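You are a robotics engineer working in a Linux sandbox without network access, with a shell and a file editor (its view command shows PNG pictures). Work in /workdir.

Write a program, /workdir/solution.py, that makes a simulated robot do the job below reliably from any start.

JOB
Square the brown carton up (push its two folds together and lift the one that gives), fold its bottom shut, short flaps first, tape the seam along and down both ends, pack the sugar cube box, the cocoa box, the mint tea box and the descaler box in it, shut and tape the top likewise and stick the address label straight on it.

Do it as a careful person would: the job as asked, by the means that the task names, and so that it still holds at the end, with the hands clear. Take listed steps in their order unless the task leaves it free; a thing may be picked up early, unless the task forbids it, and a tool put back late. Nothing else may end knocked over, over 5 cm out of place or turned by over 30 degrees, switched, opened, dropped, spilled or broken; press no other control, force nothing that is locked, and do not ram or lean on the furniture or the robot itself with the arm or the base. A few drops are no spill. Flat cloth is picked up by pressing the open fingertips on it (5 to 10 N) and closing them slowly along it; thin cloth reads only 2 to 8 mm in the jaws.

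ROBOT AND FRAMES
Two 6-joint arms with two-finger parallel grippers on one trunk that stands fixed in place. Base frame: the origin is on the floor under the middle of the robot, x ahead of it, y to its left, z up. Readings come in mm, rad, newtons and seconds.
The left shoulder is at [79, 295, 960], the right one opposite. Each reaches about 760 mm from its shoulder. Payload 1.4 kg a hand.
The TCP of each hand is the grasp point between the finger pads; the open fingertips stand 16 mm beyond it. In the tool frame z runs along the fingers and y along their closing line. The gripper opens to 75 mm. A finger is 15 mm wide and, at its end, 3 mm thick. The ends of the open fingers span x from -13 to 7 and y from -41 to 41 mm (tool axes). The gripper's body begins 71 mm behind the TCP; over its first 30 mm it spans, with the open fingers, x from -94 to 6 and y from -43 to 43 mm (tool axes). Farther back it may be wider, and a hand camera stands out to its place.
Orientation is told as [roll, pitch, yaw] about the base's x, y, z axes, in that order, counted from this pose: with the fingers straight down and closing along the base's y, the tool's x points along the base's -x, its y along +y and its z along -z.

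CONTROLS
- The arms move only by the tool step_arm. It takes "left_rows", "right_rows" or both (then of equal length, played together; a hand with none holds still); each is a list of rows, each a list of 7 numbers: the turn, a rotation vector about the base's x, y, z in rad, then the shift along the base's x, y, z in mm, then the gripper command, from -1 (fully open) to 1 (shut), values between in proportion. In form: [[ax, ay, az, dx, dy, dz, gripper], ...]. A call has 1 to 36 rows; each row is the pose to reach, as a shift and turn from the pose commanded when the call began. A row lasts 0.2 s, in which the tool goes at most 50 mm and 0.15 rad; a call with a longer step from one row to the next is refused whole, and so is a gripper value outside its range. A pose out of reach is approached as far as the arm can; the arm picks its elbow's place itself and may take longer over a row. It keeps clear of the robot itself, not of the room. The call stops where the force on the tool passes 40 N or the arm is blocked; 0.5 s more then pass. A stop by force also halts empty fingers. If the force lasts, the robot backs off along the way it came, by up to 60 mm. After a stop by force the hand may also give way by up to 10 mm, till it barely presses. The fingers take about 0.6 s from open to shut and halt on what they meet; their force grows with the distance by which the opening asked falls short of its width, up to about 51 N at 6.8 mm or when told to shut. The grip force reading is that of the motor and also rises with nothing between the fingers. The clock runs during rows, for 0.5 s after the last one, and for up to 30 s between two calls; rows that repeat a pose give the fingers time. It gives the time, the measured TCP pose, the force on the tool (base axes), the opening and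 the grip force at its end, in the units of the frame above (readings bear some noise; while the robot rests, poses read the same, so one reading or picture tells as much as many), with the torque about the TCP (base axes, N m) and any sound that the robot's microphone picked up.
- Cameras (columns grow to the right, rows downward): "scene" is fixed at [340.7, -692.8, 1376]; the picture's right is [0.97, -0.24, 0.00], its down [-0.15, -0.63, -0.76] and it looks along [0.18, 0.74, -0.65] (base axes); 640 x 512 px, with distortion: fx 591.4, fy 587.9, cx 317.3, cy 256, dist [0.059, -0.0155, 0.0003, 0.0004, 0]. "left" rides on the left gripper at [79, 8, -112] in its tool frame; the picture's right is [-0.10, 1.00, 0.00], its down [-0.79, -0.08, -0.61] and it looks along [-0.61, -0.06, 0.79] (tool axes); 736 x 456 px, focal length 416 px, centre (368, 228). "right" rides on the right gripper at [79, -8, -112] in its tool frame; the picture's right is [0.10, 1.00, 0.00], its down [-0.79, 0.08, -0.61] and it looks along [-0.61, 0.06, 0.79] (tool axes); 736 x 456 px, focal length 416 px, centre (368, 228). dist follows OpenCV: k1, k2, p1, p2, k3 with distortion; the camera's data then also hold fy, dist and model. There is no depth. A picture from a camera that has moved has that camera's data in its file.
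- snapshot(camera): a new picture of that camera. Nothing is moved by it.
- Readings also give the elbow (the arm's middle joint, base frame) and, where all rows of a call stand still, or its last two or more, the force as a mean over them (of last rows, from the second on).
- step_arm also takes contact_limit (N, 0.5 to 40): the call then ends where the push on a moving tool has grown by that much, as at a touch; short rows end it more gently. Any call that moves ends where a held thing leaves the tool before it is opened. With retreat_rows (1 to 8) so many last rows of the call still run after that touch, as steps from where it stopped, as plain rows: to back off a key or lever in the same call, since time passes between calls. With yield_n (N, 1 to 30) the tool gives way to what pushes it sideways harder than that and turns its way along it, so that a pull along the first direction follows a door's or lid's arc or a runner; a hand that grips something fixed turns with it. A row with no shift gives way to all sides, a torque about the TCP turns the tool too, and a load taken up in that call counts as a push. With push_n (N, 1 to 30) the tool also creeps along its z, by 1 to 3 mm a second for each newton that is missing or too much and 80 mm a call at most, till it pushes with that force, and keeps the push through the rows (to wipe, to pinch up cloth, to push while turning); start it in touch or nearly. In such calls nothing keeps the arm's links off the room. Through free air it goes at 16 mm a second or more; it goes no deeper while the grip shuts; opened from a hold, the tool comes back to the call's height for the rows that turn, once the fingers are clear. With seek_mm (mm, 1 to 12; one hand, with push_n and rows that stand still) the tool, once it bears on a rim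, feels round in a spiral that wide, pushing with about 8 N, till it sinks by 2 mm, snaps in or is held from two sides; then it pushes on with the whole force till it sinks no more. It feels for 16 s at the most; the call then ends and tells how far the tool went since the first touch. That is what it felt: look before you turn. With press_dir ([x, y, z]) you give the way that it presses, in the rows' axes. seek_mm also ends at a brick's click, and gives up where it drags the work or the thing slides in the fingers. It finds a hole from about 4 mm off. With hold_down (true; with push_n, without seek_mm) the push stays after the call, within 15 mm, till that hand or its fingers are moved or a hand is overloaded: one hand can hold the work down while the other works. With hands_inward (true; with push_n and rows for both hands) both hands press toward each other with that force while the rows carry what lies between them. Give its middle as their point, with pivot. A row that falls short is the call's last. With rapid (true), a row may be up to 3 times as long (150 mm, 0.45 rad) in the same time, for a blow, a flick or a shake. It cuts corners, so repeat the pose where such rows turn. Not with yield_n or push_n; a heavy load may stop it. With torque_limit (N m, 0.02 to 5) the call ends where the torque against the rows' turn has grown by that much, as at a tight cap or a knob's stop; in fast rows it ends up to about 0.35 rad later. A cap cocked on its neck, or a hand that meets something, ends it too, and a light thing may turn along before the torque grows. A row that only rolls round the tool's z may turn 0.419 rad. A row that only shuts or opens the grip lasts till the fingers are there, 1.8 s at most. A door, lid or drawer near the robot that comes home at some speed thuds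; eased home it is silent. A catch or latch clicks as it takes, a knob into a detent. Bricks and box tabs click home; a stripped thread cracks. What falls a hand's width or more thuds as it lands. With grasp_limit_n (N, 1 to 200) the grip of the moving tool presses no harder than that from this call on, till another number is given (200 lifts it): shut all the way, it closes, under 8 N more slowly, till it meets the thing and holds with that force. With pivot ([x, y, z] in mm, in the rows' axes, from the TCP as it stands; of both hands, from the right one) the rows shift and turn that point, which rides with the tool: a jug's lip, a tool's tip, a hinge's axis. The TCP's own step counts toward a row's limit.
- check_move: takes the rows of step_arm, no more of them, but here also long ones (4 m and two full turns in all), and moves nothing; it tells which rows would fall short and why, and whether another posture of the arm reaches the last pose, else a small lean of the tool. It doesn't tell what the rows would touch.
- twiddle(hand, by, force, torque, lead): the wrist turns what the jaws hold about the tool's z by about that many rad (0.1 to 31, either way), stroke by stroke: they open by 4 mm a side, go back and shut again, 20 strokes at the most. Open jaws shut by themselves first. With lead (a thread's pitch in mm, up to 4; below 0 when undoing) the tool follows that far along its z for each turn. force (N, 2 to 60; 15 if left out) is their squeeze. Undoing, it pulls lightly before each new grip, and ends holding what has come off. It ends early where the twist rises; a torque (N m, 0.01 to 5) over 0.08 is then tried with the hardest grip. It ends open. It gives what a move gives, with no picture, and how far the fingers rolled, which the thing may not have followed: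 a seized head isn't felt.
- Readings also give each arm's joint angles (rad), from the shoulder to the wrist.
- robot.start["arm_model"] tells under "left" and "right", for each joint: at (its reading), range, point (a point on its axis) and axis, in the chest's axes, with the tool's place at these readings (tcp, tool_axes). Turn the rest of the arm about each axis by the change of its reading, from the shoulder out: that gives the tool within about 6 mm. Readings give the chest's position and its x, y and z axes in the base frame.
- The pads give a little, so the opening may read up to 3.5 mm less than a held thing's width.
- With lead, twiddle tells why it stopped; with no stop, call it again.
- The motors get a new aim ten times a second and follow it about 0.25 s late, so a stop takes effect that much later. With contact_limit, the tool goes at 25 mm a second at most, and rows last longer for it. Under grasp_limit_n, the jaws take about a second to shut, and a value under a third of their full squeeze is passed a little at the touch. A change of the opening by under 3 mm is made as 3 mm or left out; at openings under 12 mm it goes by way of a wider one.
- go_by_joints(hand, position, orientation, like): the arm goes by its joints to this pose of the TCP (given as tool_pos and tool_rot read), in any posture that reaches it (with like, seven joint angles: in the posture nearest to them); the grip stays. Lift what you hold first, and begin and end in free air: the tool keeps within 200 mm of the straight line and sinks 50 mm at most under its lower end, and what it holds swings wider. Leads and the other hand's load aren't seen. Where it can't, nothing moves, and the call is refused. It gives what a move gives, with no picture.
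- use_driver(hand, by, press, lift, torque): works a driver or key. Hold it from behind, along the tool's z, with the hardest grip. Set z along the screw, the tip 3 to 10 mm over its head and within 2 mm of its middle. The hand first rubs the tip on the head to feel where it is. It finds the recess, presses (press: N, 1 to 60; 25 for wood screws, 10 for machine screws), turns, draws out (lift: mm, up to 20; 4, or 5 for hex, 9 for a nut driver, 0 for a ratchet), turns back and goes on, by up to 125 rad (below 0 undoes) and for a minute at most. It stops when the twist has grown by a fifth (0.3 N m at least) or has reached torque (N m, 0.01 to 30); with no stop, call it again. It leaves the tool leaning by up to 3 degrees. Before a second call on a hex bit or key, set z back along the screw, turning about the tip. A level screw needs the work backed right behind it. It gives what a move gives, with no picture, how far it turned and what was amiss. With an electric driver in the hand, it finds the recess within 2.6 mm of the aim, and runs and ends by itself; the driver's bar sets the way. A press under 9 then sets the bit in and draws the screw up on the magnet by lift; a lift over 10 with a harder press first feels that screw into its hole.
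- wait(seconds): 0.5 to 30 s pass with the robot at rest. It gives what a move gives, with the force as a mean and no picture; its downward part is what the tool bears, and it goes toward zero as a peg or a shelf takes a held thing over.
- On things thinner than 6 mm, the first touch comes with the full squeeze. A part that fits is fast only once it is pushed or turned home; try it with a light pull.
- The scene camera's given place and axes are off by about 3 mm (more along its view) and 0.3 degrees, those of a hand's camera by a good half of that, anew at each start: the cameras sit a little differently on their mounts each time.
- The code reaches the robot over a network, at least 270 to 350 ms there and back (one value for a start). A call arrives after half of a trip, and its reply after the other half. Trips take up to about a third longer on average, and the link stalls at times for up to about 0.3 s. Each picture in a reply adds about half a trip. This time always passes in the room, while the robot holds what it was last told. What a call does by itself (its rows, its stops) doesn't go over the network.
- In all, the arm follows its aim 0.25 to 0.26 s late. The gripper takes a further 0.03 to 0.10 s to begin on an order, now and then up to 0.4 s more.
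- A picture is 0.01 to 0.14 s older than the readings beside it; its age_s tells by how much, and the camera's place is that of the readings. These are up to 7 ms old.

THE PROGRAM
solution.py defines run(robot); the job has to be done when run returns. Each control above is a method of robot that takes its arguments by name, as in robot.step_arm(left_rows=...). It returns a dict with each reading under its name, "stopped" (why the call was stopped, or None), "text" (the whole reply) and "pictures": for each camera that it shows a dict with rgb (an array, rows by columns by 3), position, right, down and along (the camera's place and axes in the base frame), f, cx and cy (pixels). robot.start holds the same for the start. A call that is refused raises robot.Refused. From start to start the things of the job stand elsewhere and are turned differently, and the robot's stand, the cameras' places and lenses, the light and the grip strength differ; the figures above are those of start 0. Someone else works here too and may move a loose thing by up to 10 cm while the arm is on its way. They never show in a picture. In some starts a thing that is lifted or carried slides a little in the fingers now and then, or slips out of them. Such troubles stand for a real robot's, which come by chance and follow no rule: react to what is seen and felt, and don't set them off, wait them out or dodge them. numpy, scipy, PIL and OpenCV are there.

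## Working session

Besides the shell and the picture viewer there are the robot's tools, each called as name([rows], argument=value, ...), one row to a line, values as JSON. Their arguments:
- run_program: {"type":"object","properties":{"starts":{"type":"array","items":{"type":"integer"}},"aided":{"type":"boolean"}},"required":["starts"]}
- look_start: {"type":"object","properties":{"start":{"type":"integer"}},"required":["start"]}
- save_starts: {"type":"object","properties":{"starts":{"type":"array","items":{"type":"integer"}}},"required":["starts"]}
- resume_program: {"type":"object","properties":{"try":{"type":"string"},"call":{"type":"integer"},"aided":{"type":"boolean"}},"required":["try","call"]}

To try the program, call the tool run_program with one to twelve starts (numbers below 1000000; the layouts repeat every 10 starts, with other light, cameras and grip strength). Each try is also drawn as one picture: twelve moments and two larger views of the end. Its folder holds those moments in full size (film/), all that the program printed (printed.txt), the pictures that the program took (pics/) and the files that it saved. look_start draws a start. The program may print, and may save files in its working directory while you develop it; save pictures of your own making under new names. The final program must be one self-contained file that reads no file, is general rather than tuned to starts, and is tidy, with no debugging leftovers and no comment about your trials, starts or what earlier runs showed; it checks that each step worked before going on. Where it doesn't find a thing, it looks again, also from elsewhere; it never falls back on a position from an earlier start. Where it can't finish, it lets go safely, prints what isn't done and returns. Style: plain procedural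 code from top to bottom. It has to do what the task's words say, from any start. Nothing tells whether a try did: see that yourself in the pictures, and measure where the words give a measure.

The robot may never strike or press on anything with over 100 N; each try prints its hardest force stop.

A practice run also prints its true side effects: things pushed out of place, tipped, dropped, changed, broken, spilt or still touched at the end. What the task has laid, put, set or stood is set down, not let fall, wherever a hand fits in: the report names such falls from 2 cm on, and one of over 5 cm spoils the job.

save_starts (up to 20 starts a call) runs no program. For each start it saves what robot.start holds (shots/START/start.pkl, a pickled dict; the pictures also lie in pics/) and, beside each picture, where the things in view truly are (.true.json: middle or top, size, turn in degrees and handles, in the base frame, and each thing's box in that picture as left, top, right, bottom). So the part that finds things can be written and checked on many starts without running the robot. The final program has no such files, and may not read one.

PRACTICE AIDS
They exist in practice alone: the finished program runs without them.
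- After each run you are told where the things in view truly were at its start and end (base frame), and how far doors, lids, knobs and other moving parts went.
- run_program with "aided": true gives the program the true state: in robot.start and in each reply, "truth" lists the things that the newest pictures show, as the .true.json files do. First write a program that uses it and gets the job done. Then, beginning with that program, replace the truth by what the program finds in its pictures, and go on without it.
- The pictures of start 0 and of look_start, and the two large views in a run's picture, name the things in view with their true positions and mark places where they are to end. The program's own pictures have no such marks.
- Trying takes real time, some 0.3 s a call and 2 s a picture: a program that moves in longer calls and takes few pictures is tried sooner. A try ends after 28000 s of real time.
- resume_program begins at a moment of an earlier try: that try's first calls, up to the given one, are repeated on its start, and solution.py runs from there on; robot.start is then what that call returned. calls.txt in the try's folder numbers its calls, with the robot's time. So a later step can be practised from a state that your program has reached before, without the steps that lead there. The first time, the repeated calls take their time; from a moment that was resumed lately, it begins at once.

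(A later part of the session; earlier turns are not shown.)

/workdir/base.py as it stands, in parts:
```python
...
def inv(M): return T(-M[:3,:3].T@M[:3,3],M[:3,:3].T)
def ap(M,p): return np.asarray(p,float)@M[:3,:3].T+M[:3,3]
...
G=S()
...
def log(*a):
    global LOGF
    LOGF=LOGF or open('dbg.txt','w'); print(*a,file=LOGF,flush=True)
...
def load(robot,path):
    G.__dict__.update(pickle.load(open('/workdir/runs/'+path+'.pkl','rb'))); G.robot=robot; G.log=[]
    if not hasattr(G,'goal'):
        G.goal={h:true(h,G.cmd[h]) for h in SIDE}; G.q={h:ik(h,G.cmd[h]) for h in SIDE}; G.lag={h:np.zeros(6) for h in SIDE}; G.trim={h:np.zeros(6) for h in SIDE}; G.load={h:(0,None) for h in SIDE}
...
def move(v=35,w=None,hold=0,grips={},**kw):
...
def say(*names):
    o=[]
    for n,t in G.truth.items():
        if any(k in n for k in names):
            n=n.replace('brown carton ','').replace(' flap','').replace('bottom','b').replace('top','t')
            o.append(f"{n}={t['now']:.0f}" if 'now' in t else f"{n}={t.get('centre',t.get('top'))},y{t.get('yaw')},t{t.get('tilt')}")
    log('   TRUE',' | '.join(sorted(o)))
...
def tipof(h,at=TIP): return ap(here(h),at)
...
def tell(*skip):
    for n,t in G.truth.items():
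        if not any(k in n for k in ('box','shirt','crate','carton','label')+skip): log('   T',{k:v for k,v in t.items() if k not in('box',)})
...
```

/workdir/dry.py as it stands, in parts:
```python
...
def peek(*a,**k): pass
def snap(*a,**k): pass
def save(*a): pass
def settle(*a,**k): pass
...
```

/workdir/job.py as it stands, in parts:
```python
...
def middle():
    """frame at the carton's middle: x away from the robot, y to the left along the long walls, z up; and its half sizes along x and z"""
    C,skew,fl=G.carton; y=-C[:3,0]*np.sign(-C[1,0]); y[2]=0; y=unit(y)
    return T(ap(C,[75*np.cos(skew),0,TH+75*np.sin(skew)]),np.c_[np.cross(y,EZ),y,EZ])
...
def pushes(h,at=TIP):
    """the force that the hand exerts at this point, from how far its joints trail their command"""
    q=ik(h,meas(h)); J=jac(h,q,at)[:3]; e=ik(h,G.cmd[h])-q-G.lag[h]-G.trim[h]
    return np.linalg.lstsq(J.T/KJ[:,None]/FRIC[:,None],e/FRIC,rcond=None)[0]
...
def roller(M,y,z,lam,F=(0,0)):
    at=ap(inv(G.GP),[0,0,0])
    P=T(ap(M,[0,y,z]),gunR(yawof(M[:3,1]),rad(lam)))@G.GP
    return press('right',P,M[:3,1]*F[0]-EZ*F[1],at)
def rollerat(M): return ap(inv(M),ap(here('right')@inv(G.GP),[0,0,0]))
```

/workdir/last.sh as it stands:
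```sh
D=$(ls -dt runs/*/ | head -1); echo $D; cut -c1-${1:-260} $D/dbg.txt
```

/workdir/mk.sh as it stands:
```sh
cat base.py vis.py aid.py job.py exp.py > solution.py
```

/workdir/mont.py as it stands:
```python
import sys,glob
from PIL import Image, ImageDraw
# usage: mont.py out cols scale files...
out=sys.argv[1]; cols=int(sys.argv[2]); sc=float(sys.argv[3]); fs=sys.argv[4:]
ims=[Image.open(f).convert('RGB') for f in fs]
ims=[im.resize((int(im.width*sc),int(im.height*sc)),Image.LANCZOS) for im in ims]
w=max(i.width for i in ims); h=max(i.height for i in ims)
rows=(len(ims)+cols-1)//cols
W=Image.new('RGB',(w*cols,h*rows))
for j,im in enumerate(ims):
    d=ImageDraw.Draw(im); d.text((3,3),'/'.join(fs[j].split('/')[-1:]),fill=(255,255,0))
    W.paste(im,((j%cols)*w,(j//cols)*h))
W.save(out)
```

resume_program(try="051_start2", call=212, aided=true)

```text
start 2: the program ran to its end; ended at 502 s after 15 calls; force stops 0; side effects: parcel back bottom is still touched; parcel front bottom is still touched; parcel gun is still touched; picture: runs/052_start2/film.png
truly, at the start (base frame, mm): brown carton middle [455.0, 44.0, 752.0], turned -90.0 degrees; sugar cube box middle [360.0, 244.0, 768.0], turned 0.0 degrees; brown carton inside top [410.0, 44.0, 828.0], turned -90.0 degrees; cocoa box middle [360.0, 344.0, 770.0], turned 0.0 degrees; mint tea box middle [485.0, 244.0, 770.0], turned 0.0 degrees; descaler box middle [485.0, 344.0, 765.0], turned 0.0 degrees; address label middle [614.0, 269.0, 825.0], turned -90.0 degrees; brown carton front bottom flap middle [366.0, 44.0, 752.0], turned to 0.0 degrees (shut 90.0, open 0.0); brown carton left bottom flap middle [370.0, 74.0, 758.0], turned to 0.0 degrees (shut 90.0, open 0.0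); brown carton back bottom flap middle [366.0, -106.0, 761.0], turned to 0.0 degrees (shut 90.0, open 0.0); brown carton right bottom flap middle [370.0, -136.0, 754.0], turned to -0.0 degrees (shut 90.0, open 0.0); brown carton left wall middle [455.0, 74.0, 758.0], turned to 2.0 degrees (shut 90.0, open 0.0); brown carton back wall middle [455.0, -106.0, 761.0], turned to 178.0 degrees (shut 90.0, open 0.0); brown carton right wall middle [455.0, -136.0, 754.0], turned to 2.0 degrees (shut 90.0, open 0.0); brown carton left top flap middle [540.0, 74.0, 758.0], turned to 0.0 degrees (shut 90.0, open 0.0); brown carton front top flap middle [544.0, 44.0, 752.0], turned to 0.0 degrees (shut 90.0, open 0.0)
truly, at the end (base frame, mm): brown carton middle [359.0, -53.0, 876.0], turned -65.0 degrees; brown carton inside top [429.0, -21.0, 921.0], turned -65.0 degrees; brown carton front bottom flap middle [394.0, -37.0, 927.0], turned to 90.5 degrees (shut 90.0, open 0.0); brown carton left bottom flap middle [400.0, 38.0, 919.0], turned to 96.8 degrees (shut 90.0, open 0.0); brown carton back bottom flap middle [467.0, -11.0, 927.0], turned to 90.5 degrees (shut 90.0, open 0.0); red tape gun middle [480.0, -163.0, 1050.0], turned -105.0 degrees; brown carton right bottom flap middle [460.0, -86.0, 918.0], turned to 97.2 degrees (shut 90.0, open 0.0); brown carton back wall middle [501.0, 5.0, 876.0], turned to 92.6 degrees (shut 90.0, open 0.0); brown carton right wall middle [475.0, -121.0, 876.0], turned to 87.4 degrees (shut 90.0, open 0.0); brown carton front top flap middle [359.0, -53.0, 788.0], turned to 0.4 degrees (shut 90.0, open 0.0); brown carton right top flap middle [475.0, -121.0, 792.0], turned to -0.0 degrees (shut 90.0, open 0.0); carton leaflet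 middle [790.0, -61.0, 883.0], turned -90.0 degrees
truly, parts that move: brown carton front bottom flap turns from 90 (shut) to 0 (open) degrees: 0 at the start, 0 to 90.5 on the way, 90.5 at the end; brown carton left bottom flap turns from 90 (shut) to 0 (open) degrees: 0 at the start, 0 to 96.9 on the way, 96.8 at the end; brown carton back bottom flap turns from 90 (shut) to 0 (open) degrees: 0 at the start, 0 to 90.5 on the way, 90.5 at the end; brown carton right bottom flap turns from 90 (shut) to 0 (open) degrees: -0 at the start, -0 to 97.2 on the way, 97.2 at the end; brown carton left wall turns from 90 (shut) to 0 (open) degrees: 2 at the start, 2 to 87.4 on the way, 87.4 at the end; brown carton back wall turns from 90 (shut) to 0 (open) degrees: 178 at the start, 92.6 to 178 on the way, 92.6 at the end; brown carton right wall turns from 90 (shut) to 0 (open) degrees: 2 at the start, 2 to 87.4 on the way, 87.4 at the end; brown carton left top flap turns from 90 (shut) to 0 (open) degrees: 0 at the start, 0 to 0 on the way, 0 at the end
SAVED t1 call 227
```

```bash
cd /workdir; sh last.sh | tail -22; python3 mont.py tmp/m.png 3 0.8 $(ls $(ls -dt runs/*/ | head -1)/pics/*.png | tail -6)
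```

```text
runs/052_start2/
   settled 2 ('right', array([0.8, 0.1, 0.4]))
near roller [   0.7 -128.2    5.4] [ 0.2 -0.5  4.3] left [-3.2 28.3 46.1] [ -0.1   0.1 -10.9] None
#217 t=487.6 R [ 500.5 -160.1 1070.5] e=[  9.6 -20.6   5.2] r=[-3.1 -2.9 -4.1] F=[ 5.1 -3.9 -4.2] w=21.9/53.7; ['heard: rip']
touch roller [  -0.8 -117.1    4.8] [0.6 3.3 2.4] left [-3.2 28.3 46.1] [ -0.1   0.1 -10.9] None
   TRUE  mid [430.2 -24.4 876.4] u [ 42.  -90.7   0. ] w [  -0.2   -0.1 -100. ] skew 87 flaps [90. 97. 90. 97.  0. -0.  2. -0.] 10 0.8
   TRUE red tape gun=[505.0, -182.0, 1023.0],y132.0,t90
up roller [  -2.1 -117.6   20.2] [-1.4  1.6  5.2] left [-3.3 28.3 46.1] [ -0.1   0.2 -10.9] None
up roller [  -2.8 -117.5   43.1] [-1.2  1.8  4.9] left [-3.2 28.4 46.1] [ -0.1   0.1 -10.9] None
   TRUE  mid [430.2 -24.3 876.5] u [ 42.1 -90.7  -0.1] w [  -0.2    0.  -100. ] skew 87 flaps [90. 97. 90. 97.  0. -0.  2. -0.] 10 0.8
corner roller [ -18.9 -117.6   34.2] [-0.3  0.3  4.6] left [-3.2 28.4 46.1] [ -0.1   0.1 -10.9] None
top roller [ -25.8 -115.    25.3] [-1.4  2.5  4.8] left [-3.2 28.4 46.1] [ -0.1   0.1 -10.9] None
top roller [ -27.4 -110.9   25.7] [-4.   5.2  5.7] left [-3.3 28.6 46.1] [  0.   -0.  -11.1] None
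   TRUE  mid [430.2 -24.1 876.4] u [ 41.8 -90.8   0. ] w [  -0.1   -0.1 -100. ] skew 87 flaps [90. 97. 90. 97.  0. -0.  2. -0.] 10 0.7
   TRUE red tape gun=[480.0, -163.0, 1050.0],y-105.0,t83
   T {'name': 'red tape gun', 'centre': [480.0, -163.0, 1050.0], 'size': [307.0, 125.0, 58.0], 'yaw': -105.0, 'tilt': 83, 'foot_top_z': [885.0, 1214.0], 'handles': [[480.0, -127.0, 1138.0]]}
```

View /workdir/tmp/m.png

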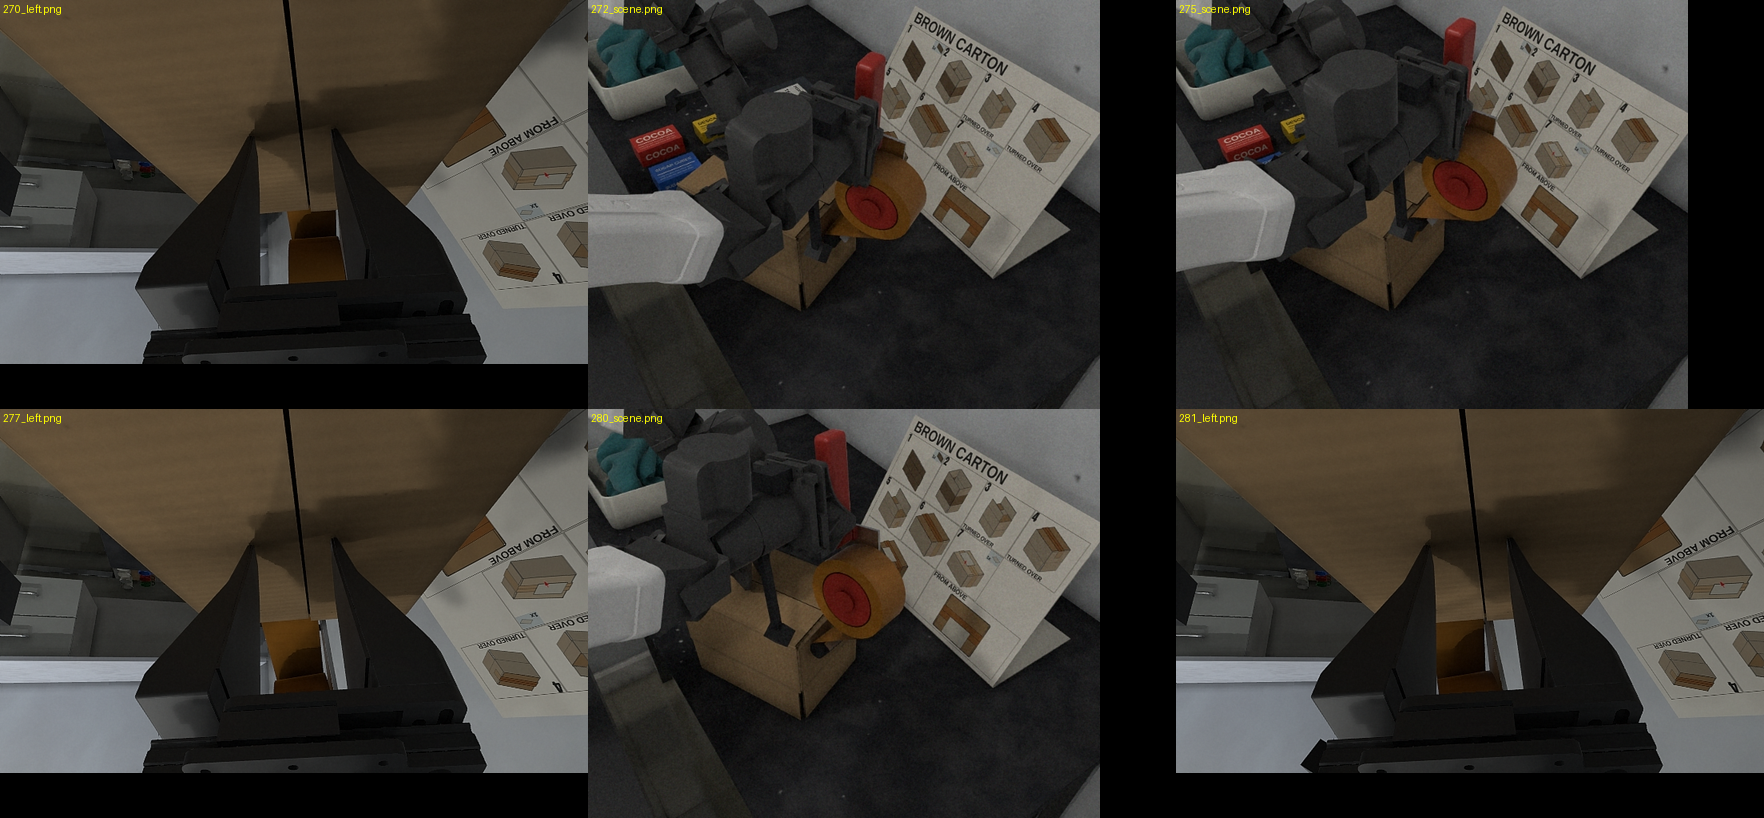

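```bash
cd /workdir; python3 - <<'E'
from PIL import Image
import numpy as np
ims=[Image.open(f'runs/052_start2/pics/{n}_scene.png').crop((200,190,400,400)).resize((600,630),Image.LANCZOS) for n in (272,275,280)]
a=np.hstack([np.array(i)[...,:3] for i in ims]); a=(255*(a/255)**0.6).astype('u1'); Image.fromarray(a).save('tmp/m.png')
E
tail -16 runs/052_start2/calls.txt | cut -c1-200
```

```text
212 480.1 s snapshot
213 481.9 s step_arm
214 483.1 s step_arm
215 484.3 s step_arm
216 484.6 s snapshot
217 487.6 s step_arm
218 487.9 s snapshot
219 490.1 s step_arm
220 492.1 s step_arm
221 492.4 s snapshot
222 495.2 s step_arm
223 495.6 s snapshot
224 497.9 s step_arm
225 500.6 s step_arm
226 500.9 s snapshot
227 501.4 s snapshot
```

View /workdir/tmp/m.png

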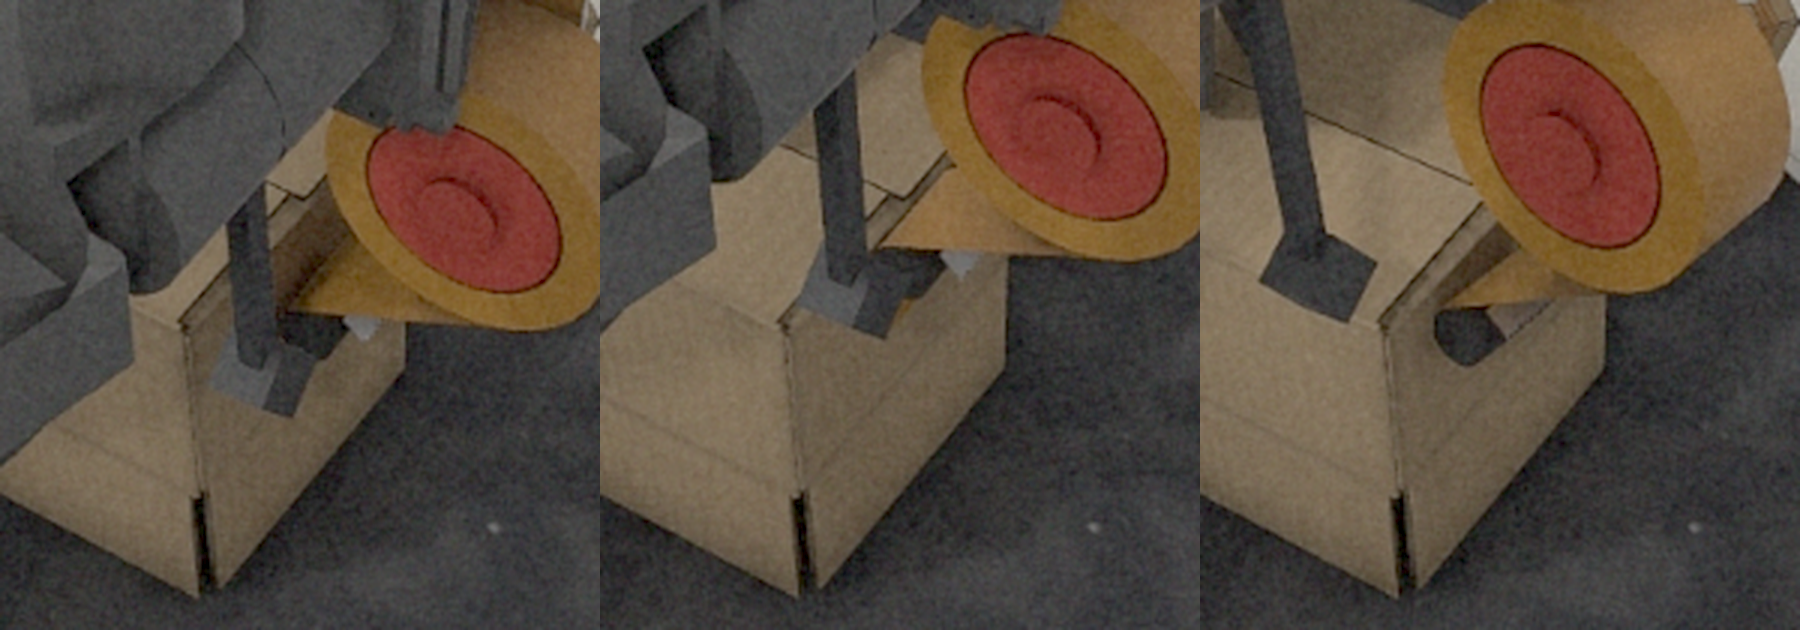

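```bash
cd /workdir; grep -H -o "heard[^]]*" runs/*/dbg.txt | sort | uniq -c; grep -l "gunR" runs/0[0-2]*/solution.py; for r in $(grep -l "heard: rip" runs/*/dbg.txt); do echo $r; grep -B2 -A2 "heard: rip" $r | cut -c1-220; done | head -60
```

```text
      1 runs/052_start2/dbg.txt:heard: rip'
runs/013_start2/solution.py
runs/014_start13/solution.py
runs/014_start2/solution.py
runs/015_start2/solution.py
runs/016_start2/solution.py
runs/017_start1/solution.py
runs/017_start5/solution.py
runs/017_start6/solution.py
runs/017_start8/solution.py
runs/017_start9/solution.py
runs/018_start2/solution.py
runs/019_start2/solution.py
runs/020_start2/solution.py
runs/021_start2/solution.py
runs/022_start2/solution.py
runs/023_start2/solution.py
runs/024_start2/solution.py
runs/025_start2/solution.py
runs/026_start2/solution.py
runs/027_start2/solution.py
runs/028_start2/solution.py
runs/029_start2/solution.py
runs/052_start2/dbg.txt
   settled 2 ('right', array([0.8, 0.1, 0.4]))
near roller [   0.7 -128.2    5.4] [ 0.2 -0.5  4.3] left [-3.2 28.3 46.1] [ -0.1   0.1 -10.9] None
#217 t=487.6 R [ 500.5 -160.1 1070.5] e=[  9.6 -20.6   5.2] r=[-3.1 -2.9 -4.1] F=[ 5.1 -3.9 -4.2] w=21.9/53.7; ['heard: rip']
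touch roller [  -0.8 -117.1    4.8] [0.6 3.3 2.4] left [-3.2 28.3 46.1] [ -0.1   0.1 -10.9] None
   TRUE  mid [430.2 -24.4 876.4] u [ 42.  -90.7   0. ] w [  -0.2   -0.1 -100. ] skew 87 flaps [90. 97. 90. 97.  0. -0.  2. -0.] 10 0.8
```

```bash
cd /workdir; cat > exp.py <<'E'
def st(tag,M):
    log(tag,'roller',rollerat(M),pushes('right',ap(inv(G.GP),[0,0,0]))-[0,0,4.4],'left',ap(inv(M),tipof('left',np.array([7,0,16.]))),pushes('left'),G.last['stopped'])
def run(robot):
    load(robot,'051_start2/st_hold'); M=middle()
    move(right=roller(M,-128,5,0),v=10,quiet=True); settle('right',at=ap(inv(G.GP),[0,0,0])); st('near',M)
    for F in (0,1,2,3): move(right=roller(M,-120,5,0,(F,0)),v=3,hold=2,quiet=True); st('touch',M)
    move(right=roller(M,-119,30,0,(3,0)),v=5,hold=1,quiet=True); st('up',M)
    move(right=roller(M,-119,52,0,(2,0)),v=5,hold=1,quiet=True); st('up',M)
    move(right=roller(M,-116,64,0,(1,0)),v=5,hold=1,quiet=True); st('up',M); snap('left')
    move(right=roller(M,-105,68,0,(1,0)),v=5,hold=1,quiet=True); st('corner',M); snap('left')
    move(right=roller(M,-90,63,0,(1,0)),v=5,hold=1,quiet=True); st('top',M)
    move(right=roller(M,-80,62,0,(1,3)),v=5,hold=1,quiet=True); st('top',M)
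    move(right=roller(M,-35,62,0,(1,3)),v=5,hold=1,quiet=True); st('top',M); peek(); say('gun'); snap('left'); tell(); save('t1')
E
sh mk.sh; python3 dry.py
```

```text
dry ok, calls 224 worst (0.7756555802530194, 'right', 216, array([ 0.2, -0.1,  2.3, -0.7,  1.3,  0. ]))
```

resume_program(try="051_start2", call=212, aided=true)

```text
start 2: the program ran to its end; ended at 508 s after 18 calls; force stops 0; side effects: parcel back bottom is still touched; parcel front bottom is still touched; parcel gun is still touched; picture: runs/053_start2/film.png
truly, at the start (base frame, mm): brown carton middle [455.0, 44.0, 752.0], turned -90.0 degrees; sugar cube box middle [360.0, 244.0, 768.0], turned 0.0 degrees; brown carton inside top [410.0, 44.0, 828.0], turned -90.0 degrees; cocoa box middle [360.0, 344.0, 770.0], turned 0.0 degrees; mint tea box middle [485.0, 244.0, 770.0], turned 0.0 degrees; descaler box middle [485.0, 344.0, 765.0], turned 0.0 degrees; address label middle [614.0, 269.0, 825.0], turned -90.0 degrees; brown carton front bottom flap middle [366.0, 44.0, 752.0], turned to 0.0 degrees (shut 90.0, open 0.0); brown carton left bottom flap middle [370.0, 74.0, 758.0], turned to 0.0 degrees (shut 90.0, open 0.0); brown carton back bottom flap middle [366.0, -106.0, 761.0], turned to 0.0 degrees (shut 90.0, open 0.0); brown carton right bottom flap middle [370.0, -136.0, 754.0], turned to -0.0 degrees (shut 90.0, open 0.0); brown carton left wall middle [455.0, 74.0, 758.0], turned to 2.0 degrees (shut 90.0, open 0.0); brown carton back wall middle [455.0, -106.0, 761.0], turned to 178.0 degrees (shut 90.0, open 0.0); brown carton right wall middle [455.0, -136.0, 754.0], turned to 2.0 degrees (shut 90.0, open 0.0); brown carton left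 top flap middle [540.0, 74.0, 758.0], turned to 0.0 degrees (shut 90.0, open 0.0); brown carton front top flap middle [544.0, 44.0, 752.0], turned to 0.0 degrees (shut 90.0, open 0.0)
truly, at the end (base frame, mm): brown carton middle [359.0, -54.0, 876.0], turned -65.0 degrees; brown carton inside top [429.0, -21.0, 921.0], turned -65.0 degrees; brown carton front bottom flap middle [394.0, -38.0, 927.0], turned to 90.5 degrees (shut 90.0, open 0.0); brown carton left bottom flap middle [400.0, 38.0, 919.0], turned to 96.8 degrees (shut 90.0, open 0.0); brown carton back bottom flap middle [467.0, -11.0, 927.0], turned to 90.5 degrees (shut 90.0, open 0.0); red tape gun middle [467.0, -100.0, 1081.0], turned 126.0 degrees; brown carton right bottom flap middle [460.0, -86.0, 918.0], turned to 97.1 degrees (shut 90.0, open 0.0); brown carton back wall middle [501.0, 5.0, 876.0], turned to 92.6 degrees (shut 90.0, open 0.0); brown carton right wall middle [475.0, -121.0, 876.0], turned to 87.4 degrees (shut 90.0, open 0.0); brown carton front top flap middle [359.0, -53.0, 788.0], turned to 0.5 degrees (shut 90.0, open 0.0); brown carton right top flap middle [475.0, -121.0, 791.0], turned to -0.0 degrees (shut 90.0, open 0.0); carton leaflet middle [790.0, -61.0, 883.0], turned -90.0 degrees
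truly, parts that move: brown carton front bottom flap turns from 90 (shut) to 0 (open) degrees: 0 at the start, 0 to 90.5 on the way, 90.5 at the end; brown carton left bottom flap turns from 90 (shut) to 0 (open) degrees: 0 at the start, 0 to 96.8 on the way, 96.8 at the end; brown carton back bottom flap turns from 90 (shut) to 0 (open) degrees: 0 at the start, 0 to 90.5 on the way, 90.5 at the end; brown carton right bottom flap turns from 90 (shut) to 0 (open) degrees: -0 at the start, -0 to 97.2 on the way, 97.1 at the end; brown carton left wall turns from 90 (shut) to 0 (open) degrees: 2 at the start, 2 to 2 on the way, 2 at the end; brown carton back wall turns from 90 (shut) to 0 (open) degrees: 178 at the start, 92.6 to 178 on the way, 92.6 at the end; brown carton right wall turns from 90 (shut) to 0 (open) degrees: 2 at the start, 2 to 87.4 on the way, 87.4 at the end; brown carton left top flap turns from 90 (shut) to 0 (open) degrees: 0 at the start, 0 to 0 on the way, 0 at the end
SAVED t1 call 230
```

```bash
cd /workdir; sh last.sh | tail -22; python3 mont.py tmp/m.png 2 1 $(ls $(ls -dt runs/*/ | head -1)/pics/*.png | tail -4)
```

```text
runs/053_start2/
   settled 2 ('right', array([0.8, 0.1, 0.4]))
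near roller [   0.7 -128.2    5.4] [ 0.2 -0.5 -0.1] left [-3.2 28.3 46.1] [ -0.1   0.1 -10.9] None
touch roller [   1.9 -120.7    5.9] [-0.1 -0.7  0.1] left [-3.2 28.3 46.1] [ -0.1   0.1 -10.9] None
touch roller [   0.4 -118.7    5. ] [-0.2  0.2  0.1] left [-3.2 28.3 46.1] [ -0.1   0.1 -10.9] None
touch roller [  -0.  -118.1    5. ] [-0.3  1.3 -0.2] left [-3.2 28.3 46.1] [ -0.1   0.1 -10.9] None
touch roller [  -0.2 -117.3    5. ] [-1.1  2.   0.1] left [-3.3 28.3 46.1] [ -0.1   0.2 -10.9] None
#220 t=493.8 R [ 500.1 -158.8 1091.3] e=[  8.  -17.4  -0. ] r=[-3.2 -2.2 -3.6] F=[ 1.5 -3.  -7.1] w=21.9/54.0; ['heard: rip']
up roller [  -2.2 -117.4   25.4] [-1.3  1.9  0.6] left [-3.2 28.4 46.1] [ -0.1   0.1 -10.9] None
up roller [  -1.7 -117.9   48.5] [-1.1  0.9  0.8] left [-3.2 28.4 46.1] [ -0.1   0.1 -10.9] None
up roller [  -0.2 -110.    62.4] [-1.5 -1.   1.4] left [-3.3 28.3 46.1] [ -0.1   0.2 -10.9] None
corner roller [ -0.5 -97.3  66.1] [-1.  -0.9  1. ] left [-3.3 28.3 46.1] [ -0.1   0.2 -10.9] None
top roller [ -0.3 -81.1  64.6] [ 0.3 -0.3 -0. ] left [-3.3 28.3 46.1] [ -0.1   0.2 -10.9] None
#227 t=504.4 R [ 483.8 -120.8 1126.9] e=[ 5.  -1.4 31.5] r=[ 2.1 -5.7 -0.8] F=[-1.3 -0.5 -1.6] w=21.9/54.2; ['heard: snap, rip']
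top roller [  0.7 -74.7  61.1] [-1.  -0.8 -2.2] left [-3.3 28.3 46.1] [ -0.1   0.2 -10.9] None
#228 t=507.2 R [ 462.9  -79.2 1127.3] e=[ 2.8 -0.  31.5] r=[ 2.9 -5.1 -0.6] F=[-0.9 -0.4 -3. ] w=21.9/54.1; ['heard: rip']
top roller [ -1.1 -28.   61.6] [-0.8 -0.9 -2.1] left [-3.3 28.4 46.1] [ -0.1   0.2 -10.9] None
   TRUE  mid [430.1 -24.3 876.4] u [ 42.1 -90.7  -0.3] w [  -0.3    0.2 -100. ] skew 87 flaps [90. 97. 90. 97.  0. -0.  1. -0.] 9 0.7
   TRUE red tape gun=[467.0, -100.0, 1081.0],y126.0,t90
   T {'name': 'red tape gun', 'centre': [467.0, -100.0, 1081.0], 'size': [307.0, 125.0, 58.0], 'yaw': 126.0, 'tilt': 90, 'foot_top_z': [926.0, 1236.0], 'handles': [[461.0, -86.0, 1175.0]]}
```

View /workdir/tmp/m.png

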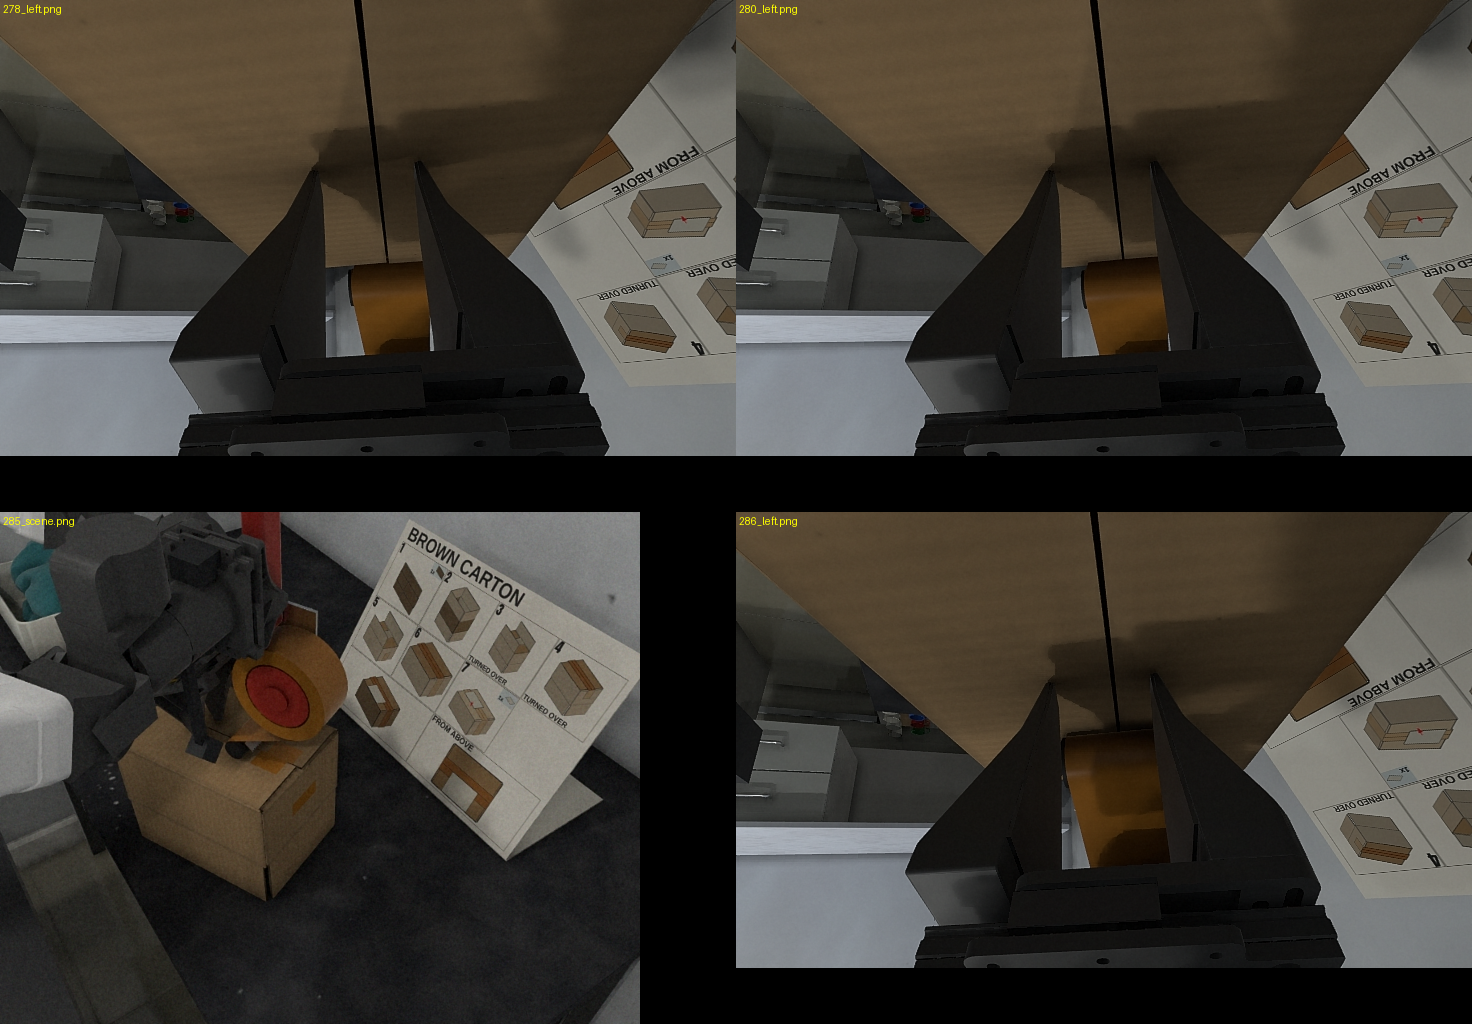

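```bash
cd /workdir; python3 - <<'E'
from PIL import Image
import numpy as np
ims=[Image.open(f'runs/053_start2/pics/{n}_scene.png').crop((180,170,370,400)).resize((950,1150),Image.BICUBIC) for n in (285,)]
a=np.hstack([np.array(i)[...,:3] for i in ims]); a=(255*(a/255)**0.7).astype('u1'); Image.fromarray(a).save('tmp/m.png')
E
```

```text
(no output)
```

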